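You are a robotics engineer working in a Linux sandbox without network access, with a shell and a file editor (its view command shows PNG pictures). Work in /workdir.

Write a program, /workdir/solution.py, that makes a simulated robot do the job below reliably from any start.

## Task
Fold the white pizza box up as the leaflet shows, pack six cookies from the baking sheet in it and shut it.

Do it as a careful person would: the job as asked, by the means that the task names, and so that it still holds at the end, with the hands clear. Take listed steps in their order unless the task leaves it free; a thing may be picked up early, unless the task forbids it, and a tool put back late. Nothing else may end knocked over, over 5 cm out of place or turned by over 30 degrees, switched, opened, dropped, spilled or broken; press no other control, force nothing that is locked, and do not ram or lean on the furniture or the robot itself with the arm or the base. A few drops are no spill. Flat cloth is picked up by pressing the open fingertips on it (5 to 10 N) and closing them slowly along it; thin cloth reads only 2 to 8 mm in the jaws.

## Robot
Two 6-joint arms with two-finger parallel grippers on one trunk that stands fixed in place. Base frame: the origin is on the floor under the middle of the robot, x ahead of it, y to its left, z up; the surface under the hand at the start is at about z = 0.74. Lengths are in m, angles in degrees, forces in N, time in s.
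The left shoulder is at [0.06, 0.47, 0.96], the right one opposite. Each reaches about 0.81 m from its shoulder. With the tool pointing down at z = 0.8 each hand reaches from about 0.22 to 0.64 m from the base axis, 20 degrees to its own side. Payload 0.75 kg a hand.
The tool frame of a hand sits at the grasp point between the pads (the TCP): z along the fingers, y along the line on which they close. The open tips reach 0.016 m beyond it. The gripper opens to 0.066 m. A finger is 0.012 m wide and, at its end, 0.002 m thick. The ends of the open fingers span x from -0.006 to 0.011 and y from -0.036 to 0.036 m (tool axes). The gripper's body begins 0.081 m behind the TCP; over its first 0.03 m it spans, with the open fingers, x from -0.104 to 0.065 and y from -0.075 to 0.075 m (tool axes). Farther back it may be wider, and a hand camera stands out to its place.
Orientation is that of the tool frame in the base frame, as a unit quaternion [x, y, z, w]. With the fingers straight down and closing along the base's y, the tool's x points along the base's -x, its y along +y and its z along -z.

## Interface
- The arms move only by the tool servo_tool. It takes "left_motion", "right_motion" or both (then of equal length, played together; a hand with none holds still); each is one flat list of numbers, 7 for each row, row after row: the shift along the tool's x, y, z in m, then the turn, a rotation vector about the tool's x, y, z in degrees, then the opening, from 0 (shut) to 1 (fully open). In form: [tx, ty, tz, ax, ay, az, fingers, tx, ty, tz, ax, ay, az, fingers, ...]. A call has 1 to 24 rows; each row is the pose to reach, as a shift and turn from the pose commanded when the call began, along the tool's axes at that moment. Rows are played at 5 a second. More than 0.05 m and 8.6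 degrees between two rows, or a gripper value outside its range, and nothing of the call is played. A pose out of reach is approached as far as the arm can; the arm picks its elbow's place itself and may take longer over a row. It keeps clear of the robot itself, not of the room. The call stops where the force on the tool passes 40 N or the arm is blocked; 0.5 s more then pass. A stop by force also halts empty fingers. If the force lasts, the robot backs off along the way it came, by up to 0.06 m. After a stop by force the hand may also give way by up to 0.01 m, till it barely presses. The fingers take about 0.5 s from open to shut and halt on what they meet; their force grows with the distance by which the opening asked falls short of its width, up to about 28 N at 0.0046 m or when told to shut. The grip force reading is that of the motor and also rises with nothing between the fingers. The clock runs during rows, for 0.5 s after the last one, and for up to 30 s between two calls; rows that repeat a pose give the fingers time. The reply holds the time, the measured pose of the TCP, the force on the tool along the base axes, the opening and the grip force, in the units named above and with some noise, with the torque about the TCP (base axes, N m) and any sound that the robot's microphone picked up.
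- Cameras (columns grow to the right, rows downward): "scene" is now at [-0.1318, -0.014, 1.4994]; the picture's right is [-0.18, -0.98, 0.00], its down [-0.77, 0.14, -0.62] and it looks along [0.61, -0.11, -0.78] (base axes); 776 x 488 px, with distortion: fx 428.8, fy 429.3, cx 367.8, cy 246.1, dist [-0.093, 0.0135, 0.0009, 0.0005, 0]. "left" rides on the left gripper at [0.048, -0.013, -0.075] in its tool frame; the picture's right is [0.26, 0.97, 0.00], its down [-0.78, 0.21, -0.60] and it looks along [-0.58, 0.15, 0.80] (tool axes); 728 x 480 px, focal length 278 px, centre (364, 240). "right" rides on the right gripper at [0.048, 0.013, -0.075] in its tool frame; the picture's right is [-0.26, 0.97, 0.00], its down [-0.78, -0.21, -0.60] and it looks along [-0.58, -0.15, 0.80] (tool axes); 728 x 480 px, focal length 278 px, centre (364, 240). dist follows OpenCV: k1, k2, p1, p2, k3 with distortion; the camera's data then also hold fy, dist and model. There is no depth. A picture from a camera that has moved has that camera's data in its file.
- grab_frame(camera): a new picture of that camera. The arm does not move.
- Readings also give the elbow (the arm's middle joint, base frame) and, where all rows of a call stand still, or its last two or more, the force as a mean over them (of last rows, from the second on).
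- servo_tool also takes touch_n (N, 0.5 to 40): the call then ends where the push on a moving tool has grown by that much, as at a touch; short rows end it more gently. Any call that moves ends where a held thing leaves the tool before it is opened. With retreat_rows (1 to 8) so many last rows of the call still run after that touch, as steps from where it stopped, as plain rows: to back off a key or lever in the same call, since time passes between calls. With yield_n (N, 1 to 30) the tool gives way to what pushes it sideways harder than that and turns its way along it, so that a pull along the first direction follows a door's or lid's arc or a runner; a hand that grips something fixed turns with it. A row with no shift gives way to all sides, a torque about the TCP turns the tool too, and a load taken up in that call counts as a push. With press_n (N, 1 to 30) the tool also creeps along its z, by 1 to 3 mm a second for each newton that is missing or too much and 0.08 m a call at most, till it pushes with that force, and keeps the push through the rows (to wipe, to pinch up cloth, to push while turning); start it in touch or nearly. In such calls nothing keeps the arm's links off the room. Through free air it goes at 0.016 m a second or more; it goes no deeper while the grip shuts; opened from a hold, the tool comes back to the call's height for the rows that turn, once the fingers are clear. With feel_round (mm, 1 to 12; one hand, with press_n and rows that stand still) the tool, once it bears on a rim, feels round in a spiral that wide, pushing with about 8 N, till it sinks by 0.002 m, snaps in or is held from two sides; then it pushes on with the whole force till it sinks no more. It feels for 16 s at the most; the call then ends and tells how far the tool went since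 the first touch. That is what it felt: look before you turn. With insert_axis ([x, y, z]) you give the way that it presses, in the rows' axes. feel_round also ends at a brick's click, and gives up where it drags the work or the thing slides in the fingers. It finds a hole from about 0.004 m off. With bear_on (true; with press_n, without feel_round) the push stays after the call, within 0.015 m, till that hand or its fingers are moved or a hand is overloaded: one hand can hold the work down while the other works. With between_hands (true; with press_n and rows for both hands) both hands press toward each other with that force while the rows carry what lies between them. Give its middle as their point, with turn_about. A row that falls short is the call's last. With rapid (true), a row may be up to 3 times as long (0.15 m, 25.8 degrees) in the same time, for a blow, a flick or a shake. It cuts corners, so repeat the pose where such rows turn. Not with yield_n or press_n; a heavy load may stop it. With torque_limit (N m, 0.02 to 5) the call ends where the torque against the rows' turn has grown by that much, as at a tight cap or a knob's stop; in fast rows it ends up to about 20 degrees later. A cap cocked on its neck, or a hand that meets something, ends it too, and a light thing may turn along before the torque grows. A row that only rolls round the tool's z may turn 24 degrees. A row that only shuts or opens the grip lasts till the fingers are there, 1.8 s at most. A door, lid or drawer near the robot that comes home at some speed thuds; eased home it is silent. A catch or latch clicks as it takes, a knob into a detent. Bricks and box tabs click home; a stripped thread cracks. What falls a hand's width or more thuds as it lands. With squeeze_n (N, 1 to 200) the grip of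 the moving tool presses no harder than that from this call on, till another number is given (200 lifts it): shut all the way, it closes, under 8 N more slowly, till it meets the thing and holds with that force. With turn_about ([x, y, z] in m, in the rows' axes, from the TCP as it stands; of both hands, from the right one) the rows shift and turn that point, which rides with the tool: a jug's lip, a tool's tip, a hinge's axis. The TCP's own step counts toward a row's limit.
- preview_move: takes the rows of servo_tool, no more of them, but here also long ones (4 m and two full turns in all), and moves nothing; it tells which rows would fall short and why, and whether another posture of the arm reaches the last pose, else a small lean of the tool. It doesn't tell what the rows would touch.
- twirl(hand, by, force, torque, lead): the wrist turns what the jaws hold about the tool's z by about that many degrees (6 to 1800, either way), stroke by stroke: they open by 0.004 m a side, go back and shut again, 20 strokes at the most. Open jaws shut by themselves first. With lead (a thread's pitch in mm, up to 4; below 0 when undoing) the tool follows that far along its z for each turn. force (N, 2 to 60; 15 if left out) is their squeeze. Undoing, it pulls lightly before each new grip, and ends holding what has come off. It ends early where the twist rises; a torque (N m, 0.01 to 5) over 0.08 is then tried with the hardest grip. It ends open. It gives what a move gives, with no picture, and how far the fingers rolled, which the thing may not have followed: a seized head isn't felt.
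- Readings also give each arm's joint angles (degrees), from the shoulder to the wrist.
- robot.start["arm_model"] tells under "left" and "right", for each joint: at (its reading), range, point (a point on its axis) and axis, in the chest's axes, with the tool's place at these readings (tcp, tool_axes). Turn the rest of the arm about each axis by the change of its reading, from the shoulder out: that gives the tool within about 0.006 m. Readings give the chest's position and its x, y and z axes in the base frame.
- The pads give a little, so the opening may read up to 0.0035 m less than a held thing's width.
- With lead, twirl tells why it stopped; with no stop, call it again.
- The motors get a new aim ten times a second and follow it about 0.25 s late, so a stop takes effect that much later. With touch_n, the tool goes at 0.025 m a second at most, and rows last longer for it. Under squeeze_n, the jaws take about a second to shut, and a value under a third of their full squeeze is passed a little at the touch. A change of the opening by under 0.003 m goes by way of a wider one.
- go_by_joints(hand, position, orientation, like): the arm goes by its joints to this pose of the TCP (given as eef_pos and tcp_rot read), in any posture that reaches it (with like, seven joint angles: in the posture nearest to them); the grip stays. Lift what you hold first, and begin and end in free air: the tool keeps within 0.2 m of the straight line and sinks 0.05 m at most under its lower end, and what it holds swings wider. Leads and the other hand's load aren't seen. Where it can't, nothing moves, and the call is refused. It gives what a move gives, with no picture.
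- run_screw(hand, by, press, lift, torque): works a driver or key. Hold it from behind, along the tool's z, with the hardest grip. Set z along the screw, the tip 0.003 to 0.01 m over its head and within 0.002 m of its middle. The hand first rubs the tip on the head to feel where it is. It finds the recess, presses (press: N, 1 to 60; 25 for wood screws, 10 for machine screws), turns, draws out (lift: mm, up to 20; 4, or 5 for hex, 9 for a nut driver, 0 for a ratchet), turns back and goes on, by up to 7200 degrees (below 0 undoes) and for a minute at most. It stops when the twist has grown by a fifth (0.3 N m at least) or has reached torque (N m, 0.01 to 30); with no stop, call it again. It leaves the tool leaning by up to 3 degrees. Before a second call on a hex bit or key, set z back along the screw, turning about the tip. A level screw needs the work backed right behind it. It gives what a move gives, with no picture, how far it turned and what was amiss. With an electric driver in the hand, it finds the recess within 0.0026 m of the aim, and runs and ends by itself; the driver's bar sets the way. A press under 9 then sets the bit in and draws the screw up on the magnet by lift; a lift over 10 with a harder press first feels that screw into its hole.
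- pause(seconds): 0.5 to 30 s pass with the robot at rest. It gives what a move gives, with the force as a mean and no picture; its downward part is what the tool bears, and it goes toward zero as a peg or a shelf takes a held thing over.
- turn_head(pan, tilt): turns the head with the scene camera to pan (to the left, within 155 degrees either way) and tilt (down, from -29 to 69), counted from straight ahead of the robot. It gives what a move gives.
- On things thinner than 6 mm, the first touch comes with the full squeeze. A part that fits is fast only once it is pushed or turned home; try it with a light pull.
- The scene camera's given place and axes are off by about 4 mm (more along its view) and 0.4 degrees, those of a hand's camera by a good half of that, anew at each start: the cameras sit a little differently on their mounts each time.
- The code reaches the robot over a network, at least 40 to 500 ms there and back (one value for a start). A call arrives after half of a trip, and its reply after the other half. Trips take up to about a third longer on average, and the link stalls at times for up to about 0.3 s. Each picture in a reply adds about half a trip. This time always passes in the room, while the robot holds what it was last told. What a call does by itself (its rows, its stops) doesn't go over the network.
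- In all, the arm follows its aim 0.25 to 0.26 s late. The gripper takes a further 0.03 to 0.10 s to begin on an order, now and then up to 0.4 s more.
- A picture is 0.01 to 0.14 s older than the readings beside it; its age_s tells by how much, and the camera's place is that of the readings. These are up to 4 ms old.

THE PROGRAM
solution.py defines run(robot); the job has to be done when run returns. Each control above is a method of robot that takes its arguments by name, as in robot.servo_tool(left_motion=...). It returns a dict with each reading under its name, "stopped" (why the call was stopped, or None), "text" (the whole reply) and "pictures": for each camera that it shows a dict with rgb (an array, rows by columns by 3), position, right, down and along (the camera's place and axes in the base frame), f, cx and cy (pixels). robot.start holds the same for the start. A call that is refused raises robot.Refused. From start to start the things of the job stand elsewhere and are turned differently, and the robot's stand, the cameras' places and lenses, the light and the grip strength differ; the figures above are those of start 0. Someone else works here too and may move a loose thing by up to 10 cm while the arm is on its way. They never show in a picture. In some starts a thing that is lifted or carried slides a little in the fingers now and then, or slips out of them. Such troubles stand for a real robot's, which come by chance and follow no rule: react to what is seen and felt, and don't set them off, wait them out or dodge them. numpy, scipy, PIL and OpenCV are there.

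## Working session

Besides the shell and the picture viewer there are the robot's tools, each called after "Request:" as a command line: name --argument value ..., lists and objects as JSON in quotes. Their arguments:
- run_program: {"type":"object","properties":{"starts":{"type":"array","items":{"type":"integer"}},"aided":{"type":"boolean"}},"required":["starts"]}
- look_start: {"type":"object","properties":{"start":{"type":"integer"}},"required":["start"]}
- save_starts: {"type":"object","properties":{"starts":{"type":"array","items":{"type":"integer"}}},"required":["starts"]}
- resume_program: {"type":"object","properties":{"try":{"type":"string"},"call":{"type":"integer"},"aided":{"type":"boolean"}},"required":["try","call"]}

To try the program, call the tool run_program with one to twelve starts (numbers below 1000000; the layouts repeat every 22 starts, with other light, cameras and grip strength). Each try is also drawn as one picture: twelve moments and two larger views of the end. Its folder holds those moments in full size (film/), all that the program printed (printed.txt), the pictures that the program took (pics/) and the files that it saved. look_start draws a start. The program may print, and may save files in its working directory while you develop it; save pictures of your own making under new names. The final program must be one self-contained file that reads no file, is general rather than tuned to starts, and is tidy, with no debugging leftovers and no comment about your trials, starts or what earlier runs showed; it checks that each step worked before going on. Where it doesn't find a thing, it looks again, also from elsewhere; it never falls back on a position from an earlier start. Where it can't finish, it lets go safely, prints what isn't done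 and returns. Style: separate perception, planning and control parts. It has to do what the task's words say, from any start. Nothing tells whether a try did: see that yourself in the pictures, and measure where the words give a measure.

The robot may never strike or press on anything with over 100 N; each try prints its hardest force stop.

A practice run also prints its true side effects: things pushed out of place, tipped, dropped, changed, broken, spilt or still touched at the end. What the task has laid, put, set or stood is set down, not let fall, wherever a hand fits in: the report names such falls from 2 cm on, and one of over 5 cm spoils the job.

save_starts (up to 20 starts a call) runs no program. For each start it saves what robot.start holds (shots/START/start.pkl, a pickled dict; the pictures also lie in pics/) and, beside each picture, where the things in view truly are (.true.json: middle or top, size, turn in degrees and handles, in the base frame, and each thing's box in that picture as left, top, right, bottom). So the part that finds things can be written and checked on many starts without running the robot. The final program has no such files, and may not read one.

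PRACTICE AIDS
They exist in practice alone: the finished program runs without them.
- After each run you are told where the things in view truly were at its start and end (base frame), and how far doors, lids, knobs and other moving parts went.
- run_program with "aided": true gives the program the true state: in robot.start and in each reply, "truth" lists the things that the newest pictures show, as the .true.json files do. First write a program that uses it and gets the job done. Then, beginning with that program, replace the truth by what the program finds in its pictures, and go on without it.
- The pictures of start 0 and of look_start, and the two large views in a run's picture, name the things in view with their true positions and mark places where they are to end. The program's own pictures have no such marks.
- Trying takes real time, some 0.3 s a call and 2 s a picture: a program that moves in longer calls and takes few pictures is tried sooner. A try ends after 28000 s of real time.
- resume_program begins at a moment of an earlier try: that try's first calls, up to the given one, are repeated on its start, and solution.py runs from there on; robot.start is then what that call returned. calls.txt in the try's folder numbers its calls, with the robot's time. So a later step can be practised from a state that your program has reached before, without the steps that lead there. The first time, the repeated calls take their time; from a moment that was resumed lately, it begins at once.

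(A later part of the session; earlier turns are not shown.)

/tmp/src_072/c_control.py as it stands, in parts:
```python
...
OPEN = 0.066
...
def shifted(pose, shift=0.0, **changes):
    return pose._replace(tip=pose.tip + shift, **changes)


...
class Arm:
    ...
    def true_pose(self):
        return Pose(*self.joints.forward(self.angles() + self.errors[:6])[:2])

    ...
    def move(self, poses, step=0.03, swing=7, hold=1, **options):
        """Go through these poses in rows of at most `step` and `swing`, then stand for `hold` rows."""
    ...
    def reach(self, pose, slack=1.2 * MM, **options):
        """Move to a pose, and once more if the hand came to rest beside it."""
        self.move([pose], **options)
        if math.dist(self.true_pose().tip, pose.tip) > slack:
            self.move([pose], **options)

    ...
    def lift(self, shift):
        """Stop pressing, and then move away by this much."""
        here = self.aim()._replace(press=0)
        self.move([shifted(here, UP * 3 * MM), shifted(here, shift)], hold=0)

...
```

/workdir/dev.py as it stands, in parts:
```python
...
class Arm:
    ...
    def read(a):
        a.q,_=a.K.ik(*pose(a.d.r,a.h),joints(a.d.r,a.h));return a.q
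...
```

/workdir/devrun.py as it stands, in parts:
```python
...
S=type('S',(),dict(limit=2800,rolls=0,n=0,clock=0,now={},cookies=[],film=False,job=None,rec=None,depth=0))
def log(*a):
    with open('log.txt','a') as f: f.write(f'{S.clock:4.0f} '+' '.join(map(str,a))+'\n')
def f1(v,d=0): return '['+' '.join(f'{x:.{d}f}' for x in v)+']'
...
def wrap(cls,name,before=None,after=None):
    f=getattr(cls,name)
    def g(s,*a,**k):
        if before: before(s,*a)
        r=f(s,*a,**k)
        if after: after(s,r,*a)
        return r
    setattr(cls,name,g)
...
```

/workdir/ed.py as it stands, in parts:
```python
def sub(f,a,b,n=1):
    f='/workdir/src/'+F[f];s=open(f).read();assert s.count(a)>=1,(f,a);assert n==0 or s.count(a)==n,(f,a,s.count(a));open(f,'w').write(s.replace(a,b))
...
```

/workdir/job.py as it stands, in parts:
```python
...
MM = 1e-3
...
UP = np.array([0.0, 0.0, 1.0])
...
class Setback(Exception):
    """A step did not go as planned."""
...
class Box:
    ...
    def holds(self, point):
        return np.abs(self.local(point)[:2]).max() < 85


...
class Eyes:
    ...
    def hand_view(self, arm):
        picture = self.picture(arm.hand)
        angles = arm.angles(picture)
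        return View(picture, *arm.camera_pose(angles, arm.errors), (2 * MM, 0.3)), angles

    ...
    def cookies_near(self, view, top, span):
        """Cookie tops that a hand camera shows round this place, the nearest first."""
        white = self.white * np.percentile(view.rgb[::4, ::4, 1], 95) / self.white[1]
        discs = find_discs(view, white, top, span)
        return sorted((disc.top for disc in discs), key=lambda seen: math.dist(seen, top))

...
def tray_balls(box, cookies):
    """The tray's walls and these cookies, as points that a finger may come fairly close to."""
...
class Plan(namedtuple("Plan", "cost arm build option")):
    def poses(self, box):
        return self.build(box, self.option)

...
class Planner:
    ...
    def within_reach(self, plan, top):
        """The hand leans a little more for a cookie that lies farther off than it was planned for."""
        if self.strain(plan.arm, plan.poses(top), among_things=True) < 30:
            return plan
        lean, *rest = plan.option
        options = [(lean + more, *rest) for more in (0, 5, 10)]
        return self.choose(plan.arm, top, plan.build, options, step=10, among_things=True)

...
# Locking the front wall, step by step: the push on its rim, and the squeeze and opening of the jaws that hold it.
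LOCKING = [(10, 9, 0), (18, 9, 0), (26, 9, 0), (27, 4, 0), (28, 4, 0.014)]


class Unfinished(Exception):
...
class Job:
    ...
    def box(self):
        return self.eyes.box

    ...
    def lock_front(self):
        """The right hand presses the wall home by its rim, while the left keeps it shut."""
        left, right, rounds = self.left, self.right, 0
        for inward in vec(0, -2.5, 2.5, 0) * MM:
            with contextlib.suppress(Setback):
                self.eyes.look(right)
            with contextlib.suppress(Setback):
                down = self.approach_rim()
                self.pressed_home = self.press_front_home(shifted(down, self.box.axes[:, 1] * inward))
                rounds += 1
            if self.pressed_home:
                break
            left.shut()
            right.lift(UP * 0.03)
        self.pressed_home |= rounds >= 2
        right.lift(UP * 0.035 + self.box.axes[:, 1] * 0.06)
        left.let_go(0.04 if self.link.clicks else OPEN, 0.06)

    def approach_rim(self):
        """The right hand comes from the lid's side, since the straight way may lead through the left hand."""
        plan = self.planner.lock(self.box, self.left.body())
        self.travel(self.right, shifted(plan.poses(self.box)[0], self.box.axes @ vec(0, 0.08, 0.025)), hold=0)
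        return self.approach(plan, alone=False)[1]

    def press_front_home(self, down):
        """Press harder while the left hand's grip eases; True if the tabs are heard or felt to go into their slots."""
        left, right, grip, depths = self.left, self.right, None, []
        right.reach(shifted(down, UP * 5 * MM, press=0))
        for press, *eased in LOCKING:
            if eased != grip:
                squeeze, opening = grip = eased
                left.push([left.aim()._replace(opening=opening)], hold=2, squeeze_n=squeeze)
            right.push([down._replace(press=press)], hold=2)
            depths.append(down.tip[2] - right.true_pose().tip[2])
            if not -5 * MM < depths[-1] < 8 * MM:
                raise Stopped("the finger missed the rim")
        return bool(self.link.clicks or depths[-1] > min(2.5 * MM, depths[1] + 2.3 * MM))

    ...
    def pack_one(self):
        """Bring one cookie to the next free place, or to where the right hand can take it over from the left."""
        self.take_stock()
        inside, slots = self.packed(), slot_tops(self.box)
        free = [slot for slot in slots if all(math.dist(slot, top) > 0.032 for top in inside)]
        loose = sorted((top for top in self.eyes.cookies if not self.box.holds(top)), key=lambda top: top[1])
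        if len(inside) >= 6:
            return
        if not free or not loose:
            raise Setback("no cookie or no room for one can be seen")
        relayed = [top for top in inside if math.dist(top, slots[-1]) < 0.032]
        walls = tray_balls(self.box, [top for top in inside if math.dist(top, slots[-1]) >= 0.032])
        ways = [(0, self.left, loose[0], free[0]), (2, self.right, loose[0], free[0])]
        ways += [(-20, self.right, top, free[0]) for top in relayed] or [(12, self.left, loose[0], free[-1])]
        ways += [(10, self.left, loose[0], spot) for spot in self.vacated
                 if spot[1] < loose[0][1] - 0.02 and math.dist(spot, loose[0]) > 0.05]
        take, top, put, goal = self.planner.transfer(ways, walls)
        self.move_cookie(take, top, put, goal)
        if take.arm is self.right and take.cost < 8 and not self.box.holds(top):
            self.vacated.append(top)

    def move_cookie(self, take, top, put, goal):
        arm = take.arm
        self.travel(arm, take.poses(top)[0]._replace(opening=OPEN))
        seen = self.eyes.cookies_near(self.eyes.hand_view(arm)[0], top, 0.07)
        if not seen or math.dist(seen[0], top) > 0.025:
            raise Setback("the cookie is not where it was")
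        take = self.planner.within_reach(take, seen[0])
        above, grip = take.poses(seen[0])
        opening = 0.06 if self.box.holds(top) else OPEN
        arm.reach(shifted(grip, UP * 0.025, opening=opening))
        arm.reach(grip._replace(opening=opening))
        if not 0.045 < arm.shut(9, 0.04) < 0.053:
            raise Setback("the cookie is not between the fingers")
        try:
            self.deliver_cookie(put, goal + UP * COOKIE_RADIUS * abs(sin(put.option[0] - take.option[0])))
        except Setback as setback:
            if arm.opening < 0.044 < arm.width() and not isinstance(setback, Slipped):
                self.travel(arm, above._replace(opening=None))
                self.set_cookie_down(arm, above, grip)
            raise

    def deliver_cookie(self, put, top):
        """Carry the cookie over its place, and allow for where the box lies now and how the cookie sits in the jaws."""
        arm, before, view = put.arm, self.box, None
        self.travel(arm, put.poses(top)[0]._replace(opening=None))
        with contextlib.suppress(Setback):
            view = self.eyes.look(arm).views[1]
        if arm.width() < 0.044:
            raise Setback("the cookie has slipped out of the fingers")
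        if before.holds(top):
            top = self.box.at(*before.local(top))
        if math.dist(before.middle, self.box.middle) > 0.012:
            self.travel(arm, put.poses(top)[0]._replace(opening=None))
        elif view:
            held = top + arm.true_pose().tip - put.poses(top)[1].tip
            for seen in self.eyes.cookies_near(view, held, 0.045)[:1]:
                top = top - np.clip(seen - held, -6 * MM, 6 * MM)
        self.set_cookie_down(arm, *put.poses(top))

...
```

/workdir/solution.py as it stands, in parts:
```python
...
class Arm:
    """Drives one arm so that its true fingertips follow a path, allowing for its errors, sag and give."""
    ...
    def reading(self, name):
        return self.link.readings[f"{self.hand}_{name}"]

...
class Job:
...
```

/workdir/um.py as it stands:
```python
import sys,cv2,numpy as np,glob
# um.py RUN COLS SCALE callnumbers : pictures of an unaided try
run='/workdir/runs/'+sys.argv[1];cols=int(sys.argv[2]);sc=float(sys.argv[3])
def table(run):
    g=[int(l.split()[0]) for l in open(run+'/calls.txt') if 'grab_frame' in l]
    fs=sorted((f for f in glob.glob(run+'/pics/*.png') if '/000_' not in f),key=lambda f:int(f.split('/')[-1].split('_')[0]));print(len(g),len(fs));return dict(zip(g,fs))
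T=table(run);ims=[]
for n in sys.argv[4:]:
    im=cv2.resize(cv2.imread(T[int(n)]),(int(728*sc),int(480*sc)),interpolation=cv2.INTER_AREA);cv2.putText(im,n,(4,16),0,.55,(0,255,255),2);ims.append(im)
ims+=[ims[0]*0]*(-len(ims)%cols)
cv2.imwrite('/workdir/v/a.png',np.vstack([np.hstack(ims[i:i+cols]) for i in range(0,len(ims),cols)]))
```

```bash
cd /workdir && python3 um.py 073_start454 2 1.2 330 344 348 355; sed -n 325,346p runs/073_start454/calls.txt | tr '\n' ';'; awk '/def fold_front/,/def scoop_front/' src/e_job.py
```

```text
226 226
325 662.5 s grab_frame;326 668.5 s servo_tool;327 670.5 s servo_tool;328 672.4 s servo_tool;329 672.8 s grab_frame;330 673.3 s grab_frame;331 675.0 s servo_tool;332 676.2 s servo_tool;333 677.9 s servo_tool;334 679.5 s servo_tool;335 680.9 s servo_tool;336 682.4 s servo_tool;337 683.8 s servo_tool;338 685.3 s servo_tool;339 686.9 s servo_tool;340 688.4 s servo_tool;341 690.3 s servo_tool;342 692.4 s servo_tool;343 692.7 s grab_frame;344 693.3 s grab_frame;345 700.7 s servo_tool;346 703.1 s servo_tool;    def fold_front(self):
        def act():
            if self.angle("front") < 28 and self.angle("rim", "inner") < 60:
                self.arrange(lambda box: sum(plan.cost for plan in self.planner.scoop(box)))
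                self.scoop_front()
            else:
                self.arrange(lambda box: sum(plan.cost for plan in self.planner.roll(box, quick=True)))
                self.roll_front()

        def locked():
            return self.pressed_home and self.angle("front") > 83 and self.angle("rim", "inner") > 160

        self.persist("folding the front wall and locking it", locked, act, 9, lambda: [front_guesses()])

    def scoop_front(self):
```

View /workdir/v/a.png

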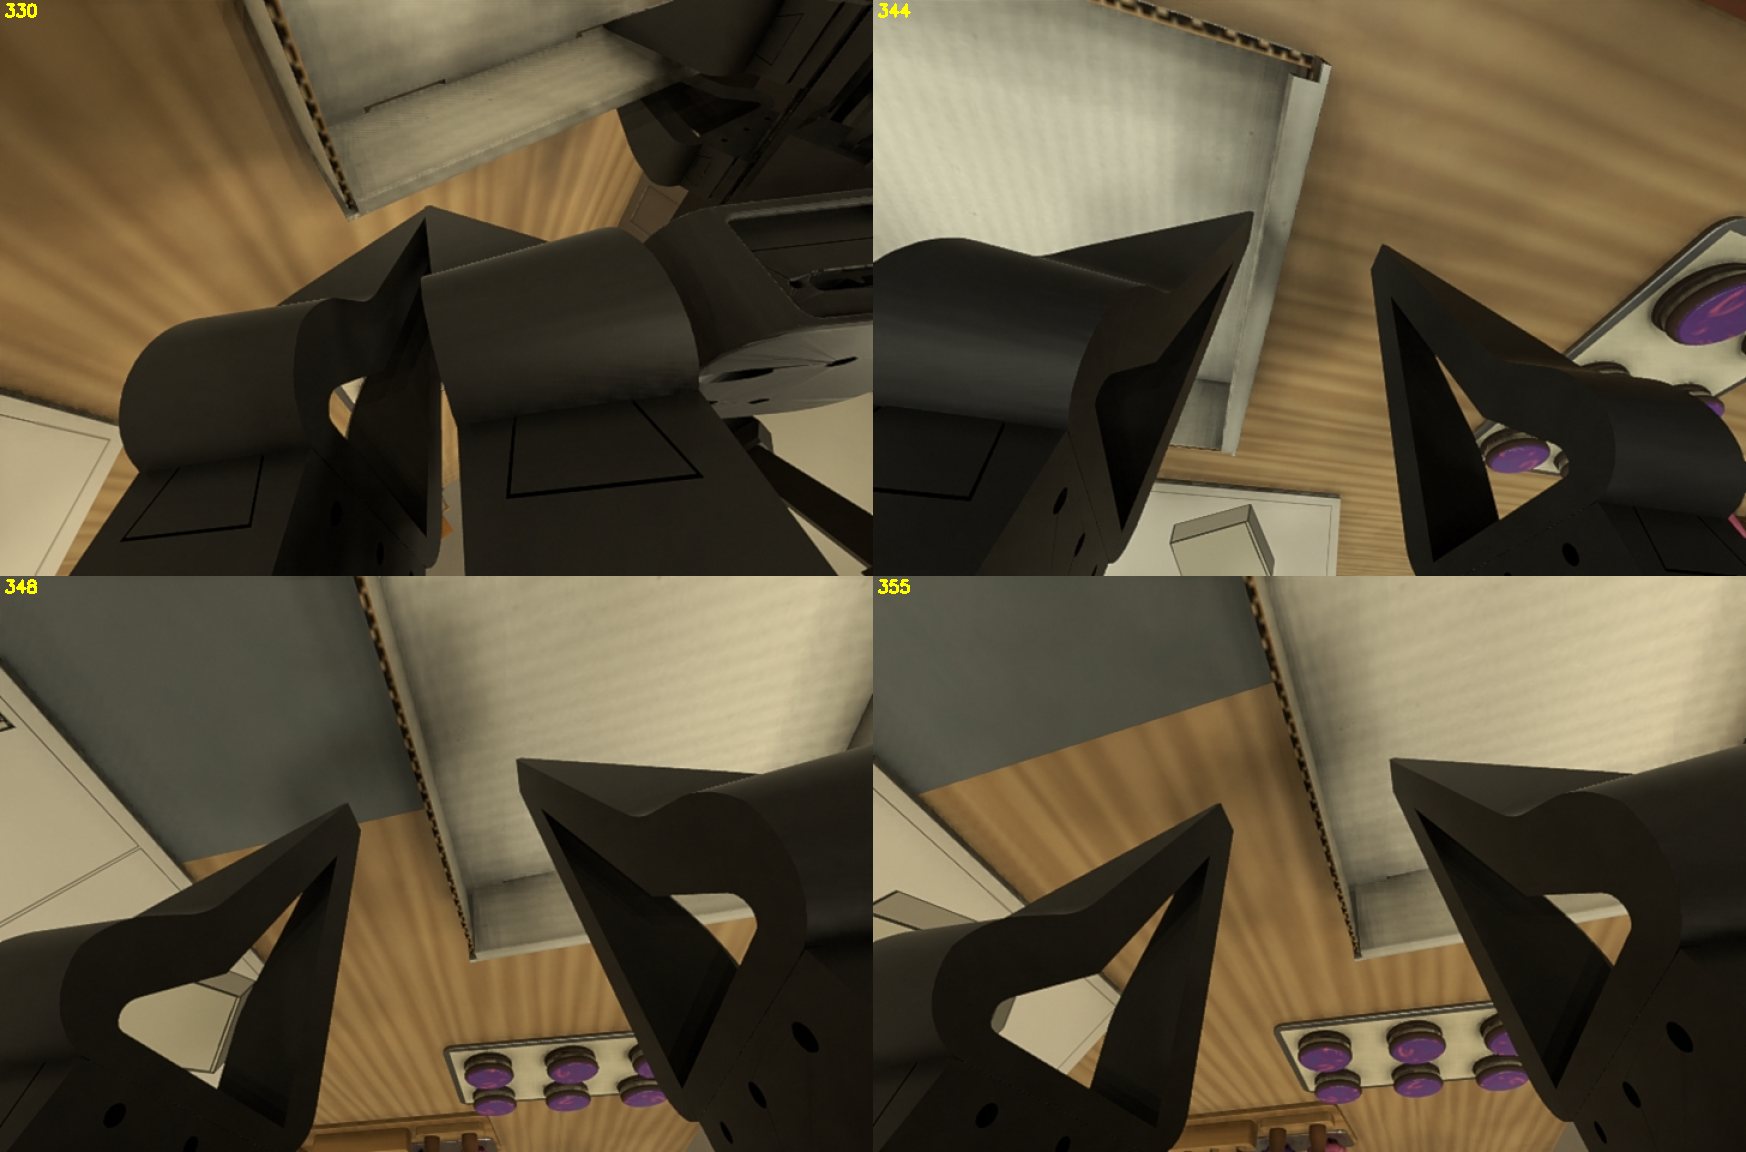

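```bash
cd /workdir && python3 - <<'EOF'
import glob,re
for f in sorted(glob.glob('runs/0[5-7]*/**/log.txt',recursive=True)):
    L=open(f).read().split('\n')
    idx=[i for i,l in enumerate(L) if 'plan lock' in l]
    if not idx: continue
    out=[];y=None;last=None
    for l in L[idx[0]:idx[-1]+22]:
        if 'plan lock' in l: out.append('|')
        if 'SOUND' in l: out.append('C'*l.count('click'))
        m=re.search(r'#\d+ (\w) \[(\S+) (\S+) (\S+)\].*F (\[.*?\]).*wt=(\d+) iw=(\d+)',l)
        if m: out.append(m.group(6)); last=m
        if m and m.group(1)=='r' and int(m.group(4))<58: y=m.group(3),m.group(4),m.group(5)
        if '##' in l: break
    o=[]
    for x in out:
        if not o or o[-1]!=x:o.append(x)
    if int(f[5:8])>=58 and last: print(f.split('/')[1],y,' '.join(o))
EOF
grep -n '"rim"' src/a_geometry.py | head
```

```text
059_start0 ('-92', '51', '[4 5 26]') | 70 71 72 CC 80 90 91
059_start10 ('-100', '52', '[-5 -3 31]') | 61 62 63 72 73 46 34 29 44 46 60 61 | 61 62 63 64 84 91 69 45 44 39 32 6 5 26 31 26 35 16 21 56 48 59 60 62 | 62 63 75 61 36 26 7 11 12 9 7 6 16 17 14 7 2 14 22 26 58 60 | 60 61 62 55 43 31
059_start21 ('-99', '54', '[-1 -2 29]') | 60 61 74 63 40
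059_start4 ('-91', '51', '[4 3 24]') | 71 79 CC 83 84 85
059_start9 ('-73', '26', '[-1 -0 4]') | 73 72
062_start11 ('-94', '52', '[8 8 29]') | 60 61 62 64 65 50 48 50 59 60 | 60 61 63 65 66 68 69 53 52 60 | 60 61 62 63 65 66 67 68 52 60 | 60 61 62 63 64 66 68 39
062_start13 ('-89', '52', '[-0 1 32]') | 59 60 61 63 64 48 59 60 | 60 61 62 63 48 59 | 60 61 62 63 47 59 60 | 60 61 62 63 64 65 66 67 43
062_start19 ('-90', '52', '[-3 -4 30]') | 70 71 72 73 80 81 82 80 | 80 81 82 84 83 82 | 82 83 82 | 82 83 82 81 | 81 80 | 80 81 80 79 | 79 78 | 78 77 78 77 | 77 76 | 76 | 76 75 | 75 76 74 75 | 75 76 | 76 75 76 | 76 75 | 75 74 | 74 75 76 75 | 75 76 75 | 75 | 75 74 | 74 | 74 75 76 77 76 | 76 75 | 75 74 75 | 75 74 75 74 | 74 75 74 | 74 | 74 | 74 75 | 75 74 75 | 75 76 75 76 | 75 76 77
062_start5 ('-100', '51', '[0 1 30]') | 70 71 72 74 76 77 79 CC 80 94
062_start7 ('-98', '56', '[1 1 1]') | 60 61 62 63 66 50 59 60 | 60 61 62 64 66 68 70 71 52 51 61 | 61 62 63 64 66 67 69 70 72 52 51 39 38 20 12 4 15 22 4 8 2 0 2 6 10 7 8 10 6 3 4 5 6 3 4 5 16 26 21 3 4 1 2 3 4 5 4 3 4 16 26 21 5 8 2 4 5 7 6 7 5 3 4 3 4 16 21 23 37 38 42 43 58 59 60 | 60 61 62 64 66 67 68 51 60 | 60 61 63 64 67 69 72 74 80 79 78 | 78 79 78 77 | 77 78 77 76 | 76 77 76 | 76 75 | 75 76 74 | 74 75 74 | 74 73 | 73 59 65 | 65 66 67 58 65 | 65 66 68 69 70 50
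062_start8 ('-95', '51', '[0 -0 29]') | 66 68 69 71 74 76 78 80 78 | 78 77 | 77 76 75 | 75 | 75 76 75 | 75 74 | 74 75 74 | 74 75 74 | 74 75 74 | 74 75 74 | 74 75 74 | 74 73 | 73 74 73 | 73 74 73 | 73 74 73 | 73 74 73 | 73 72 | 72 73 72 | 72 73 72 | 72 73 72 73 72 | 72 73 74 73 | 73 72 73 | 73 74 73 | 73 72 | 72 73 72 | 72 73
062_start9 ('-94', '51', '[-4 -4 28]') | 69 70 71 77 79 CC 81 94
063_start23 ('-92', '49', '[6 5 28]') | 69 71 70 82 92 94 95 94 93 | 93 91 92 94 93 92 | 91 89 90 91 94 95
063_start27 ('-89', '48', '[-1 -2 26]') | 69 71 CC 81 82 81 | 81 79 80 78 | 76 77 79 92 94 93 92 | 92 89 90 94 95
063_start29 ('-103', '51', '[4 3 21]') | 70 CC 92
063_start30 ('-101', '49', '[-3 -2 29]') | 70 72 CC 91 | 91 88 89 91 92 94 95 93 92 | 91 90 94
063_start31 ('-97', '49', '[-7 -4 33]') | 67 66 69 CC 80 79 | 79 77 78 84 94 95 94 93 92 | 92 88 91 93 94
063_start33 ('-96', '51', '[2 4 16]') | 68 67 CC 81
063_start35 ('-94', '51', '[-4 -2 11]') | 68 63 72 43 39 28 13 20 29 34 42 47 48 49 51 58 59 | 59 60 59 | 61 60 58 67 78 CC 77 | 65 67 53 38
063_start41 ('-87', '50', '[6 5 28]') | 69 68 69 | 69 70
065_start23 ('-95', '51', '[-1 1 29]') | 59 60 61 62 70 71 70 | 70 69 70 75 CC 81 84 88 87
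065_start27 ('-90', '49', '[5 3 28]') | 69 70 73 CC 80 81 88 91 92
065_start29 ('-102', '48', '[-5 -3 30]') | 70 75 CC 81 82 89 91 94 95
065_start31 ('-96', '50', '[-1 -2 29]') | 66 69 71 73 CC 89 90 91
065_start33 ('-93', '49', '[-2 1 30]') | 69 71 72 74 76 CC 92 94 95
065_start35 ('-88', '47', '[-3 -1 31]') | 69 70 75 78 CC 80 94
065_start41 ('-89', '48', '[4 4 32]') | 68 69 71 CC 82 86 91 95 94
066_start22 ('-92', '51', '[9 8 28]') | 71 73 75 79 CC 80 81 94 95
066_start24 ('-91', '48', '[-3 -1 30]') | 71 73 78 CC 81 82 83 92 94
066_start25 ('-95', '49', '[-1 -0 29]') | 69 70 72 75 77 79 CC 87 92 93
066_start26 ('-94', '48', '[-2 -0 30]') | 70 71 76 CC 89 94 95 94
066_start28 ('-97', '50', '[3 2 31]') | 71 75 CC 80 83 90 94 95
066_start29 ('-103', '50', '[1 1 28]') | 69 76 79 CC 80 90 93 94
066_start30 ('-100', '50', '[4 3 28]') | 71 CC 83 86 92 94 95 94
066_start32 ('-99', '51', '[-3 -2 32]') | 70 72 75 78 CC 94 95 94
066_start34 ('-99', '48', '[1 2 30]') | 70 73 78 CC 80 95
066_start36 ('-99', '50', '[-4 -3 32]') | 69 70 75 CC 82 83 84 94 95
066_start37 ('-92', '49', '[-2 -1 27]') | 70 72 75 78 80 91 94
066_start38 ('-92', '49', '[-0 -0 31]') | 69 70 73 CC 80 81 91 94
070_start333 ('-100', '51', '[-4 -8 31]') | 62 65 68 78 CC 80 81 90 95 94
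071_start331 ('-96', '48', '[4 5 27]') | 70 CC 81 91 94
071_start333 ('-97', '51', '[-6 -5 33]') | 70 71 CC 81 82 84 87 94 95 93
071_start338 ('-95', '50', '[-4 -1 32]') | 63 64 65 69 71 70 | 70 71 72 75 CC 82 84 88 91 90
071_start343 ('-94', '51', '[-5 -4 32]') | 70 72 74 76 78 CC 93 94
103:        "rim": Panel("front", (0, -149.7), -90, 6.9, both_halves([(96, -156.6), (96, -149.7)])),
104:        "inner": Panel("rim", (0, -156.6), -90, 47, both_halves([(90.8, -203.6), (93.3, -156.6)])),
```

```bash
cd /workdir && awk '/^class Planner/,/def leaning/' src/d_planning.py; sed -n 455,470p src/d_planning.py; grep -n "^COOKIE" src/*.py; grep -n "^def gap" -A8 src/*.py | cut -d- -f2-; grep -n "def count_cookies" -A22 src/b_perception.py | cut -d- -f2-
```

```text
class Planner:
    """Chooses among the ways to do a manoeuvre by their strain: under 10 is easy, from 100 on out of reach."""

    def __init__(self, table, left, right):
        self.table, self.left, self.right = table, left, right

    def strain(self, arm, poses, obstacle=None, bound=math.inf, among_things=False):
        postures, angles, cost = [], None, 0
        for pose in poses:
            angles, miss = arm.joints.inverse(pose.tip, pose.axes, angles)
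            if miss > MM:
                return 100 + miss * 1e3
            _, shoulder, elbow, _, wrist, spin = angles - arm.errors[:6]
            cost = max(cost, 0.02 * abs(spin) + max(0, abs(spin) - 140) + 5 * max(0, wrist - 120)
                       + 3 * (max(0, 16 - wrist) + max(0, 32 - elbow) + max(0, shoulder - 66)))
            if cost >= bound:
                return cost
            postures.append(angles)
        worst = 0
        for pose, angles in zip(poses, postures):
            body = arm.body(angles, 0.05 if pose.opening is None else pose.opening)
            worst = max(worst, -2e3 * self.clearance(body, pose, obstacle, among_things))
            if cost + worst >= bound:
                break
        return cost + worst

    def clearance(self, body, pose, obstacle, among_things):
        true = body[0]
        radius, height = true[:, 3], true[:, 2] - TABLE
        low = body[..., 2] - body[..., 3] < PLATE_TOP + 0.03
        bulk = body[..., 3] + 0.02 * (np.arange(len(true)) == BLOCK_END)
        gaps = [(height - radius)[8:].min() - 0.028,
                (body[..., 0] - bulk - PLATE_EDGE + MM)[low].min(initial=1),
                (self.table.distance("standing", true) + 0.3 * height - radius)[height < 0.3].min(initial=1) + 0.01]
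        if not among_things:
            beside = np.maximum(0, self.table.distance("things", true) + 0.008)
            gaps.append((np.hypot(beside, np.maximum(0, height - 0.022)) - radius).min())
        if pose.press:
            gaps.append(self.table.distance("edge", true[[0, 4]]).min() - 0.012)
        if obstacle is not None:
            gaps.append(gap_between(body, obstacle) - 0.012)
        return min(gaps)

    def choose(self, arm, box, build, options, obstacle=None, step=0.7, among_things=False):
        """The least strained option; each later one counts `step` more."""
        best, bound = None, math.inf
        for rank, option in enumerate(options):
            if rank * step >= bound:
                break
            cost = self.strain(arm, build(box, option), obstacle, bound - rank * step, among_things)
            if cost + rank * step < bound:
                best, bound = Plan(cost, arm, build, option), cost + rank * step
        return best

    def either_arm(self, plan_for):
        plan = plan_for(self.right)
        return plan if plan.cost < 8 else cheapest([plan, plan_for(self.left)])

    def leaning(self, arm, box, points, yaws, least=0):
    def within_reach(self, plan, top):
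        """The hand leans a little more for a cookie that lies farther off than it was planned for."""
        if self.strain(plan.arm, plan.poses(top), among_things=True) < 30:
            return plan
        lean, *rest = plan.option
        options = [(lean + more, *rest) for more in (0, 5, 10)]
        return self.choose(plan.arm, top, plan.build, options, step=10, among_things=True)

    def both_places(self, arm, first, second, walls):
        """Plans for two places of one cookie, with leans so alike that it stays nearly level."""
        plan = self.cookie(arm, first, walls, range(0, 36, 5))
        lean, _, flip = plan.option
        leans = range(max(0, lean - 15), lean + 16, 5)
        return plan, self.cookie(arm, second, walls, leans, [flip] if lean else [180, 0])

    def transfer(self, ways, walls):
src/a_geometry.py:25:COOKIE_RADIUS, COOKIE_HEIGHT = 0.025, 0.018
src/d_planning.py:321:def gap_between(body, other):
322-    gaps = [np.linalg.norm(ours[:, None, :3] - theirs[:, :3], axis=2) - ours[:, None, 3] - theirs[:, 3]
323-            for ours, theirs in zip(body, other)]
324-    return min(gap.min() for gap in gaps)
325-
326-
327-def cheapest(plans):
328-    return min(plans, key=lambda plan: plan.cost)
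329-
542:    def count_cookies(self, view):
        """The cookies' tops: discs on the sheet's paper, in the box, or dropped where no other disc lay."""
        def dropped(disc):
            return (disc.filled > 0.8 and self.box.y - 0.15 < disc.top[1] < 0.4 and disc.top[0] < 0.62
                    and all(math.dist(disc.top, other) > 0.07 for other in self.strangers))

        def in_place(disc):
            return disc.on_white > 0.12 or self.box.holds(disc.top)

        discs = self.discs_on_table(view)
        missing = sum(map(in_place, discs)) < 6
        self.cookies = [disc.top for disc in discs if in_place(disc) or missing and dropped(disc)]

    def cookies_near(self, view, top, span):
        """Cookie tops that a hand camera shows round this place, the nearest first."""
        white = self.white * np.percentile(view.rgb[::4, ::4, 1], 95) / self.white[1]
        discs = find_discs(view, white, top, span)
        return sorted((disc.top for disc in discs), key=lambda seen: math.dist(seen, top))

    def sight(self, arm):
        """Learn the errors of an arm that may still be far off, from where its camera sees the flat blank."""
        (view, angles), calibration = self.hand_view(arm), self.calibrations[arm]
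        view.slack = 0.02, 3
```

```bash
cd /workdir && cat > /tmp/e2.py <<'EOF'
from ed import *
sub('e','''        walls = tray_balls(self.box, [top for top in inside if math.dist(top, slots[-1]) >= 0.032])
''','''        walls = tray_balls(self.box, [top for top in inside if math.dist(top, slots[-1]) >= 0.032] + loose[1:])
''')
sub('e','''        seen = self.eyes.cookies_near(self.eyes.hand_view(arm)[0], top, 0.07)
        if not seen or math.dist(seen[0], top) > 0.025:
            raise Setback("the cookie is not where it was")
        take = self.planner.within_reach(take, seen[0])
        above, grip = take.poses(seen[0])
        opening = 0.06 if self.box.holds(top) else OPEN
        arm.reach(shifted(grip, UP * 0.025, opening=opening))
        arm.reach(grip._replace(opening=opening))
''','''        top = self.spot_cookie(arm, top, 0.025)
        take = self.planner.within_reach(take, top)
        above, grip = take.poses(top)
        self.straddle_cookie(arm, top, grip._replace(opening=0.06 if self.box.holds(top) else OPEN))
''')
sub('e','''    def deliver_cookie(self, put, top):
''','''    def spot_cookie(self, arm, top, leeway):
        seen = self.eyes.cookies_near(self.eyes.hand_view(arm)[0], top, 0.07)
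        if not seen or math.dist(seen[0], top) > leeway:
            raise Setback("the cookie is not where it was")
        return seen[0]

    def straddle_cookie(self, arm, top, grip):
        """Look and feel on the way down, since a fingertip that lands hard on a cookie breaks it."""
        arm.reach(shifted(grip, UP * 0.025))
        for _ in range(3):
            self.spot_cookie(arm, top, 9 * MM)
            with contextlib.suppress(Stopped):
                arm.move([grip], step=2.5 * MM, touch_n=6)
            if arm.true_pose().tip[2] < grip.tip[2] + 4 * MM:
                return
        raise Setback("something is in the fingers' way")

    def deliver_cookie(self, put, top):
''')
sub('e','''LOCKING = [(10, 9, 0), (18, 9, 0), (26, 9, 0), (27, 4, 0), (28, 4, 0.014)]
''','''LOCKING = [(10, 9, 0), (18, 9, 0), (26, 9, 0), (27, 4, 0), (28, 4, 0.014)]
FIRMING = [(10, 9, 0.026), (20, 9, 0.026), (27, 9, 0.026)]
''')
sub('e','''                down = self.approach_rim()
                self.pressed_home = self.press_front_home(shifted(down, self.box.axes[:, 1] * inward))
                rounds += 1
''','''                down = shifted(self.approach_rim(), self.box.axes[:, 1] * inward)
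                self.pressed_home = self.press_front_home(down, LOCKING)
                rounds += 1
                if self.link.clicks:
                    self.firm_front(down)
''')
sub('e','''    def press_front_home(self, down):
''','''    def firm_front(self, down):
        """The tabs click before they are right in: press once more, nearer to the rim's inner edge."""
        self.right.lift(UP * 8 * MM)
        self.press_front_home(shifted(down, self.box.axes[:, 1] * 3 * MM), FIRMING)

    def press_front_home(self, down, stages):
''')
sub('e','for press, *eased in LOCKING:','for press, *eased in stages:')
EOF
PYTHONPATH=/workdir python3 /tmp/e2.py && python3 build.py && awk 'length>120' job.py; sed -n 331,335p src/c_control.py; sed -n 258,267p src/c_control.py; cat /tmp/sol_dev.py 2>/dev/null; cat runs/071_start343/solution.py | head
```

```text
    def lift(self, shift):
        """Stop pressing, and then move away by this much."""
        here = self.aim()._replace(press=0)
        self.move([shifted(here, UP * 3 * MM), shifted(here, shift)], hold=0)

    def recover(self):
        """A stop ends the push of both arms; the other one takes up its push again."""
        presses = [(arm, arm.press) for arm in self.link.arms if arm is not self and arm.press]
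        for arm in self.link.arms:
            arm.press = 0.0
            arm.settle()
        for arm, press in presses:
            with contextlib.suppress(Setback):
                arm.move([arm.aim()._replace(press=press)])

import sys,os,re,time,pickle,traceback,glob;sys.path.insert(0,'/workdir')
import numpy as np,cv2
import job
from job import *
SH={'rs':'right side','ls':'left side','rfe':'right front ear','lfe':'left front ear','rbe':'right back ear','lbe':'left back ear','fw':'front','wt':'rim','iw':'inner','bw':'back','l':'lid','rlw':'right wing','llw':'left wing','lf':'flap'}
SN={v:k for k,v in SH.items()}
RESCUE=False
S=type('S',(),dict(limit=2800,rolls=0,n=0,clock=0,now={},cookies=[],film=False,job=None,rec=None,depth=0))
def log(*a):
    with open('log.txt','a') as f: f.write(f'{S.clock:4.0f} '+' '.join(map(str,a))+'\n')
```

```bash
cd /workdir && cat > variant.py <<'EOF'
_ar=Job.approach_rim
def ar(j):
    if not hasattr(S,'off'): S.off=(-3,-2,0,2)[int(abs(j.link.robot.start['right_eef_pos'][0])*1e4+.5)%4]
    log(' offset',S.off)
    return shifted(_ar(j),j.box.axes[:,1]*S.off*MM)
Job.approach_rim=ar
wrap(Job,'firm_front',lambda j,d:log(' firm'))
Job.fold_lid_edges=lambda j:None
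def stop(j): raise TimeoutError('dev end')
Job.close_lid=stop
_film=film
def film(n,*w): _film(0)
wrap(Job,'press_front_home',lambda j,*a:_film(1,'front','rim','inner'))
_sc=Job.straddle_cookie
S.picks=0
def sc(j,arm,top,grip):
    S.picks+=1
    if S.picks==5: grip=shifted(grip,grip.axes[:,1]*(0.015,0.03)[S.n%2]);log(' ON COOKIE',S.n%2)
    S.grip=grip
    try: _sc(j,arm,top,grip)
    finally: S.grip=None
Job.straddle_cookie=sc
S.grip=None
_mv=Arm.move
def mv(a,poses,*x,**k):
    try: _mv(a,poses,*x,**k)
    finally:
        if S.grip: log('   down',a.hand[0],f1((a.true_pose().tip-S.grip.tip)*1e3,1),'F',f1(a.reading('force')),'CRASH' if 'crash' in a.link.readings['text'] else '')
Arm.move=mv
EOF
cp devrun.py solution.py
```

```text
(no output)
```

Request:
run_program --starts '[446,449,454,456,457,459,551,448,445,451]' --aided true

```text
start 446: the program ran to its end; ended at 975 s after 632 calls; force stops 2, the hardest at 40 N; side effects: none; picture: runs/075_start446/film.png
truly, at the start (base frame, m): white pizza box middle [0.374, -0.221, 0.741], turned 175.0 degrees; cookie middle [0.397, 0.12, 0.753], turned -47.0 degrees; white pizza box inside top [0.374, -0.223, 0.743], turned 175.0 degrees; cookie middle [0.32, 0.142, 0.753], turned -97.0 degrees; cookie middle [0.343, 0.221, 0.753], turned 3.0 degrees; cookie middle [0.297, 0.064, 0.753], turned 163.0 degrees; cookie middle [0.373, 0.041, 0.753], turned -147.0 degrees; cookie middle [0.42, 0.198, 0.753], turned 53.0 degrees; white pizza box front wall middle [0.386, -0.096, 0.741], turned to -0.0 degrees (shut 90.0, open 0.0); white pizza box wall top middle [0.388, -0.068, 0.741], turned to -0.0 degrees (shut 90.0, open 0.0); white pizza box inner wall middle [0.391, -0.042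, 0.741], turned to 0.0 degrees (shut 90.0, open 0.0); white pizza box right front ear middle [0.266, -0.083, 0.741], turned to -0.0 degrees (shut 90.0, open 0.0); baking sheet middle [0.358, 0.131, 0.742], turned -17.0 degrees; white pizza box right side middle [0.254, -0.21, 0.741], turned to 0.0 degrees (shut 90.0, open 0.0); white pizza box left front ear middle [0.506, -0.105, 0.741], turned to -0.0 degrees (shut 90.0, open 0.0); white pizza box left side middle [0.495, -0.232, 0.741], turned to 0.0 degrees (shut 90.0, open 0.0)
truly, at the end (base frame, m): white pizza box middle [0.345, -0.173, 0.741], turned -176.0 degrees; cookie middle [0.399, -0.201, 0.752], turned -168.0 degrees; white pizza box inside top [0.345, -0.175, 0.743], turned -176.0 degrees; cookie middle [0.297, -0.208, 0.752], turned 125.0 degrees; cookie middle [0.351, -0.227, 0.752], turned -67.0 degrees; cookie middle [0.347, -0.168, 0.752], turned -72.0 degrees; cookie middle [0.392, -0.133, 0.752], turned 29.0 degrees; cookie middle [0.288, -0.142, 0.752], turned -32.0 degrees; white pizza box right lid wing middle [0.253, -0.43, 0.742], turned to 0.4 degrees (shut 90.0, open 0.0); white pizza box lid middle [0.363, -0.419, 0.741], turned to -0.0 degrees (shut 90.0, open 0.0); white pizza box lid flap middle [0.372, -0.534, 0.742], turned to 0.0 degrees (shut 90.0, open 0.0); white pizza box right back ear middle [0.283, -0.278, 0.766], turned to 86.4 degrees (shut 90.0, open 0.0); white pizza box back wall middle [0.354, -0.298, 0.741], turned to 0.0 degrees (shut 90.0, open 0.0); white pizza box left lid wing middle [0.474, -0.414, 0.742], turned to 0.3 degrees (shut 90.0, open 0.0); white pizza box left back ear middle [0.421, -0.268, 0.765], turned to 84.5 degrees (shut 90.0, open 0.0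); pink ice cream ball middle [0.526, 0.34, 0.771], turned -20.0 degrees
truly, parts that move: white pizza box front wall turns from 90 (shut) to 0 (open) degrees: -0 at the start, -0.1 to 90.6 on the way, 89.4 at the end; white pizza box wall top turns from 90 (shut) to 0 (open) degrees: -0 at the start, -0 to 97.4 on the way, 94.6 at the end; white pizza box inner wall turns from 90 (shut) to 0 (open) degrees: 0 at the start, 0 to 110.3 on the way, 84.5 at the end; white pizza box right front ear turns from 90 (shut) to 0 (open) degrees: -0 at the start, -4.8 to 146.4 on the way, 89.6 at the end; white pizza box right side turns from 90 (shut) to 0 (open) degrees: 0 at the start, 0 to 137.8 on the way, 89.8 at the end; white pizza box left front ear turns from 90 (shut) to 0 (open) degrees: -0 at the start, -4.9 to 143.6 on the way, 89.6 at the end; white pizza box left side turns from 90 (shut) to 0 (open) degrees: 0 at the start, 0 to 137.8 on the way, 90.8 at the end; white pizza box right lid wing turns from 90 (shut) to 0 (open) degrees: 0 at the start, 0 to 0.4 on the way, 0.4 at the end
packing six cookies: something is in the fingers' way
packing six cookies: something is in the fingers' way
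packing six cookies: something is in the fingers' way
packing six cookies: something is in the fingers' way
packing six cookies: something is in the fingers' way
packing six cookies: something is in the fingers' way
packing six cookies: something is in the fingers' way
packing six cookies: something is in the fingers' way
packing six cookies: something is in the fingers' way
Gave up at: dev end. Not done: shutting the lid.

start 449: the program ran to its end; ended at 1207 s after 682 calls; force stops 1, the hardest at 40 N; side effects: none; picture: runs/075_start449/film.png
truly, at the start (base frame, m): white pizza box middle [0.368, -0.26, 0.741], turned -169.0 degrees; cookie middle [0.306, 0.07, 0.753], turned 174.0 degrees; white pizza box inside top [0.369, -0.262, 0.743], turned -169.0 degrees; cookie middle [0.465, 0.108, 0.753], turned -26.0 degrees; cookie middle [0.484, 0.031, 0.753], turned -76.0 degrees; cookie middle [0.404, 0.011, 0.753], turned 24.0 degrees; cookie middle [0.325, -0.008, 0.753], turned 124.0 degrees; cookie middle [0.386, 0.089, 0.753], turned 74.0 degrees; white pizza box front wall middle [0.344, -0.137, 0.741], turned to -0.0 degrees (shut 90.0, open 0.0); white pizza box wall top middle [0.339, -0.11, 0.741], turned to -0.0 degrees (shut 90.0, open 0.0); baking sheet middle [0.395, 0.05, 0.742], turned 104.0 degrees; white pizza box right side middle [0.25, -0.284, 0.741], turned to 0.0 degrees (shut 90.0, open 0.0); white pizza box left side middle [0.487, -0.237, 0.741], turned to 0.0 degrees (shut 90.0, open 0.0); white pizza box inner wall middle [0.334, -0.084, 0.741], turned to 0.0 degrees (shut 90.0, open 0.0); white pizza box right front ear middle [0.226, -0.158, 0.741], turned to -0.0 degrees (shut 90.0, open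 0.0); white pizza box left front ear middle [0.462, -0.112, 0.741], turned to -0.0 degrees (shut 90.0, open 0.0)
truly, at the end (base frame, m): white pizza box middle [0.367, -0.191, 0.741], turned 179.0 degrees; cookie middle [0.42, -0.225, 0.752], turned 98.0 degrees; white pizza box inside top [0.367, -0.193, 0.743], turned 179.0 degrees; cookie middle [0.314, -0.22, 0.752], turned -6.0 degrees; cookie middle [0.366, -0.246, 0.752], turned -89.0 degrees; cookie middle [0.371, -0.184, 0.752], turned 131.0 degrees; cookie middle [0.42, -0.158, 0.752], turned 34.0 degrees; cookie middle [0.317, -0.151, 0.752], turned -75.0 degrees; white pizza box right lid wing middle [0.25, -0.438, 0.742], turned to 0.4 degrees (shut 90.0, open 0.0); white pizza box lid middle [0.361, -0.438, 0.741], turned to -0.0 degrees (shut 90.0, open 0.0); white pizza box lid flap middle [0.358, -0.554, 0.742], turned to 0.0 degrees (shut 90.0, open 0.0); white pizza box right back ear middle [0.295, -0.29, 0.766], turned to 85.8 degrees (shut 90.0, open 0.0); white pizza box back wall middle [0.364, -0.317, 0.741], turned to 0.0 degrees (shut 90.0, open 0.0); white pizza box left lid wing middle [0.472, -0.443, 0.742], turned to 0.3 degrees (shut 90.0, open 0.0); white pizza box left back ear middle [0.434, -0.293, 0.765], turned to 85.2 degrees (shut 90.0, open 0.0); pink ice cream ball middle [0.476, 0.34, 0.771], turned -20.0 degrees
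truly, parts that move: white pizza box front wall turns from 90 (shut) to 0 (open) degrees: -0 at the start, -0.2 to 90.6 on the way, 89.4 at the end; white pizza box wall top turns from 90 (shut) to 0 (open) degrees: -0 at the start, -0 to 94.1 on the way, 94.1 at the end; white pizza box right side turns from 90 (shut) to 0 (open) degrees: 0 at the start, 0 to 137.3 on the way, 89.8 at the end; white pizza box left side turns from 90 (shut) to 0 (open) degrees: 0 at the start, 0 to 137.4 on the way, 90.2 at the end; white pizza box inner wall turns from 90 (shut) to 0 (open) degrees: 0 at the start, 0 to 111.3 on the way, 85 at the end; white pizza box right front ear turns from 90 (shut) to 0 (open) degrees: -0 at the start, -4.2 to 148.1 on the way, 89.6 at the end; white pizza box left front ear turns from 90 (shut) to 0 (open) degrees: -0 at the start, -4.3 to 146.3 on the way, 89.6 at the end; white pizza box right back ear turns from 90 (shut) to 0 (open) degrees: 0 at the start, -4.4 to 162.2 on the way, 85.8 at the end
packing six cookies: something is in the fingers' way
packing six cookies: something is in the fingers' way
packing six cookies: something is in the fingers' way
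packing six cookies: something is in the fingers' way
packing six cookies: something is in the fingers' way
packing six cookies: something is in the fingers' way
packing six cookies: something is in the fingers' way
packing six cookies: something is in the fingers' way
packing six cookies: something is in the fingers' way
packing six cookies: something is in the fingers' way
packing six cookies: something is in the fingers' way
packing six cookies: something is in the fingers' way
Gave up at: dev end. Not done: shutting the lid.

start 454: the program ran to its end; ended at 1272 s after 681 calls; force stops 0; side effects: none; picture: runs/075_start454/film.png
truly, at the start (base frame, m): white pizza box middle [0.366, -0.183, 0.741], turned 149.0 degrees; cookie middle [0.462, 0.171, 0.753], turned -24.0 degrees; white pizza box inside top [0.365, -0.185, 0.743], turned 149.0 degrees; cookie middle [0.304, 0.261, 0.753], turned 86.0 degrees; cookie middle [0.467, 0.251, 0.753], turned -74.0 degrees; cookie middle [0.38, 0.176, 0.753], turned -124.0 degrees; cookie middle [0.298, 0.182, 0.753], turned 136.0 degrees; cookie middle [0.386, 0.256, 0.753], turned -174.0 degrees; stand pillar middle [0.516, 0.352, 0.789], turned -90.0 degrees; stand pillar middle [0.568, 0.352, 0.789], turned -90.0 degrees; wafer roll middle [0.616, 0.352, 0.783], turned -90.0 degrees; pink ice cream ball middle [0.526, 0.44, 0.771], turned -20.0 degrees; baking sheet middle [0.383, 0.216, 0.742], turned -94.0 degrees; wafer roll middle [0.652, 0.352, 0.783], turned -90.0 degrees; white pizza box right front ear middle [0.33, -0.011, 0.741], turned to 0.0 degrees (shut 90.0, open 0.0); purple ice cream ball middle [0.596, 0.44, 0.771], turned 120.0 degrees
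truly, at the end (base frame, m): white pizza box middle [0.356, -0.085, 0.741], turned 179.0 degrees; cookie middle [0.406, -0.114, 0.752], turned -48.0 degrees; white pizza box inside top [0.356, -0.087, 0.743], turned 179.0 degrees; cookie middle [0.309, -0.114, 0.752], turned -174.0 degrees; cookie middle [0.359, -0.141, 0.752], turned 159.0 degrees; cookie middle [0.358, -0.085, 0.752], turned -119.0 degrees; cookie middle [0.406, -0.046, 0.752], turned -177.0 degrees; cookie middle [0.303, -0.046, 0.752], turned 108.0 degrees; white pizza box lid flap middle [0.353, -0.448, 0.741], turned to 0.0 degrees (shut 90.0, open 0.0); white pizza box right lid wing middle [0.243, -0.334, 0.742], turned to 0.1 degrees (shut 90.0, open 0.0); white pizza box lid middle [0.354, -0.332, 0.742], turned to -0.1 degrees (shut 90.0, open 0.0); stand pillar middle [0.516, 0.352, 0.789], turned -90.0 degrees; pink ice cream ball middle [0.526, 0.44, 0.771], turned -20.0 degrees; purple t-shirt middle [0.339, -0.707, 0.771]; white pizza box left lid wing middle [0.465, -0.336, 0.742], turned to 0.6 degrees (shut 90.0, open 0.0); stand pillar middle [0.568, 0.352, 0.789], turned -90.0 degrees
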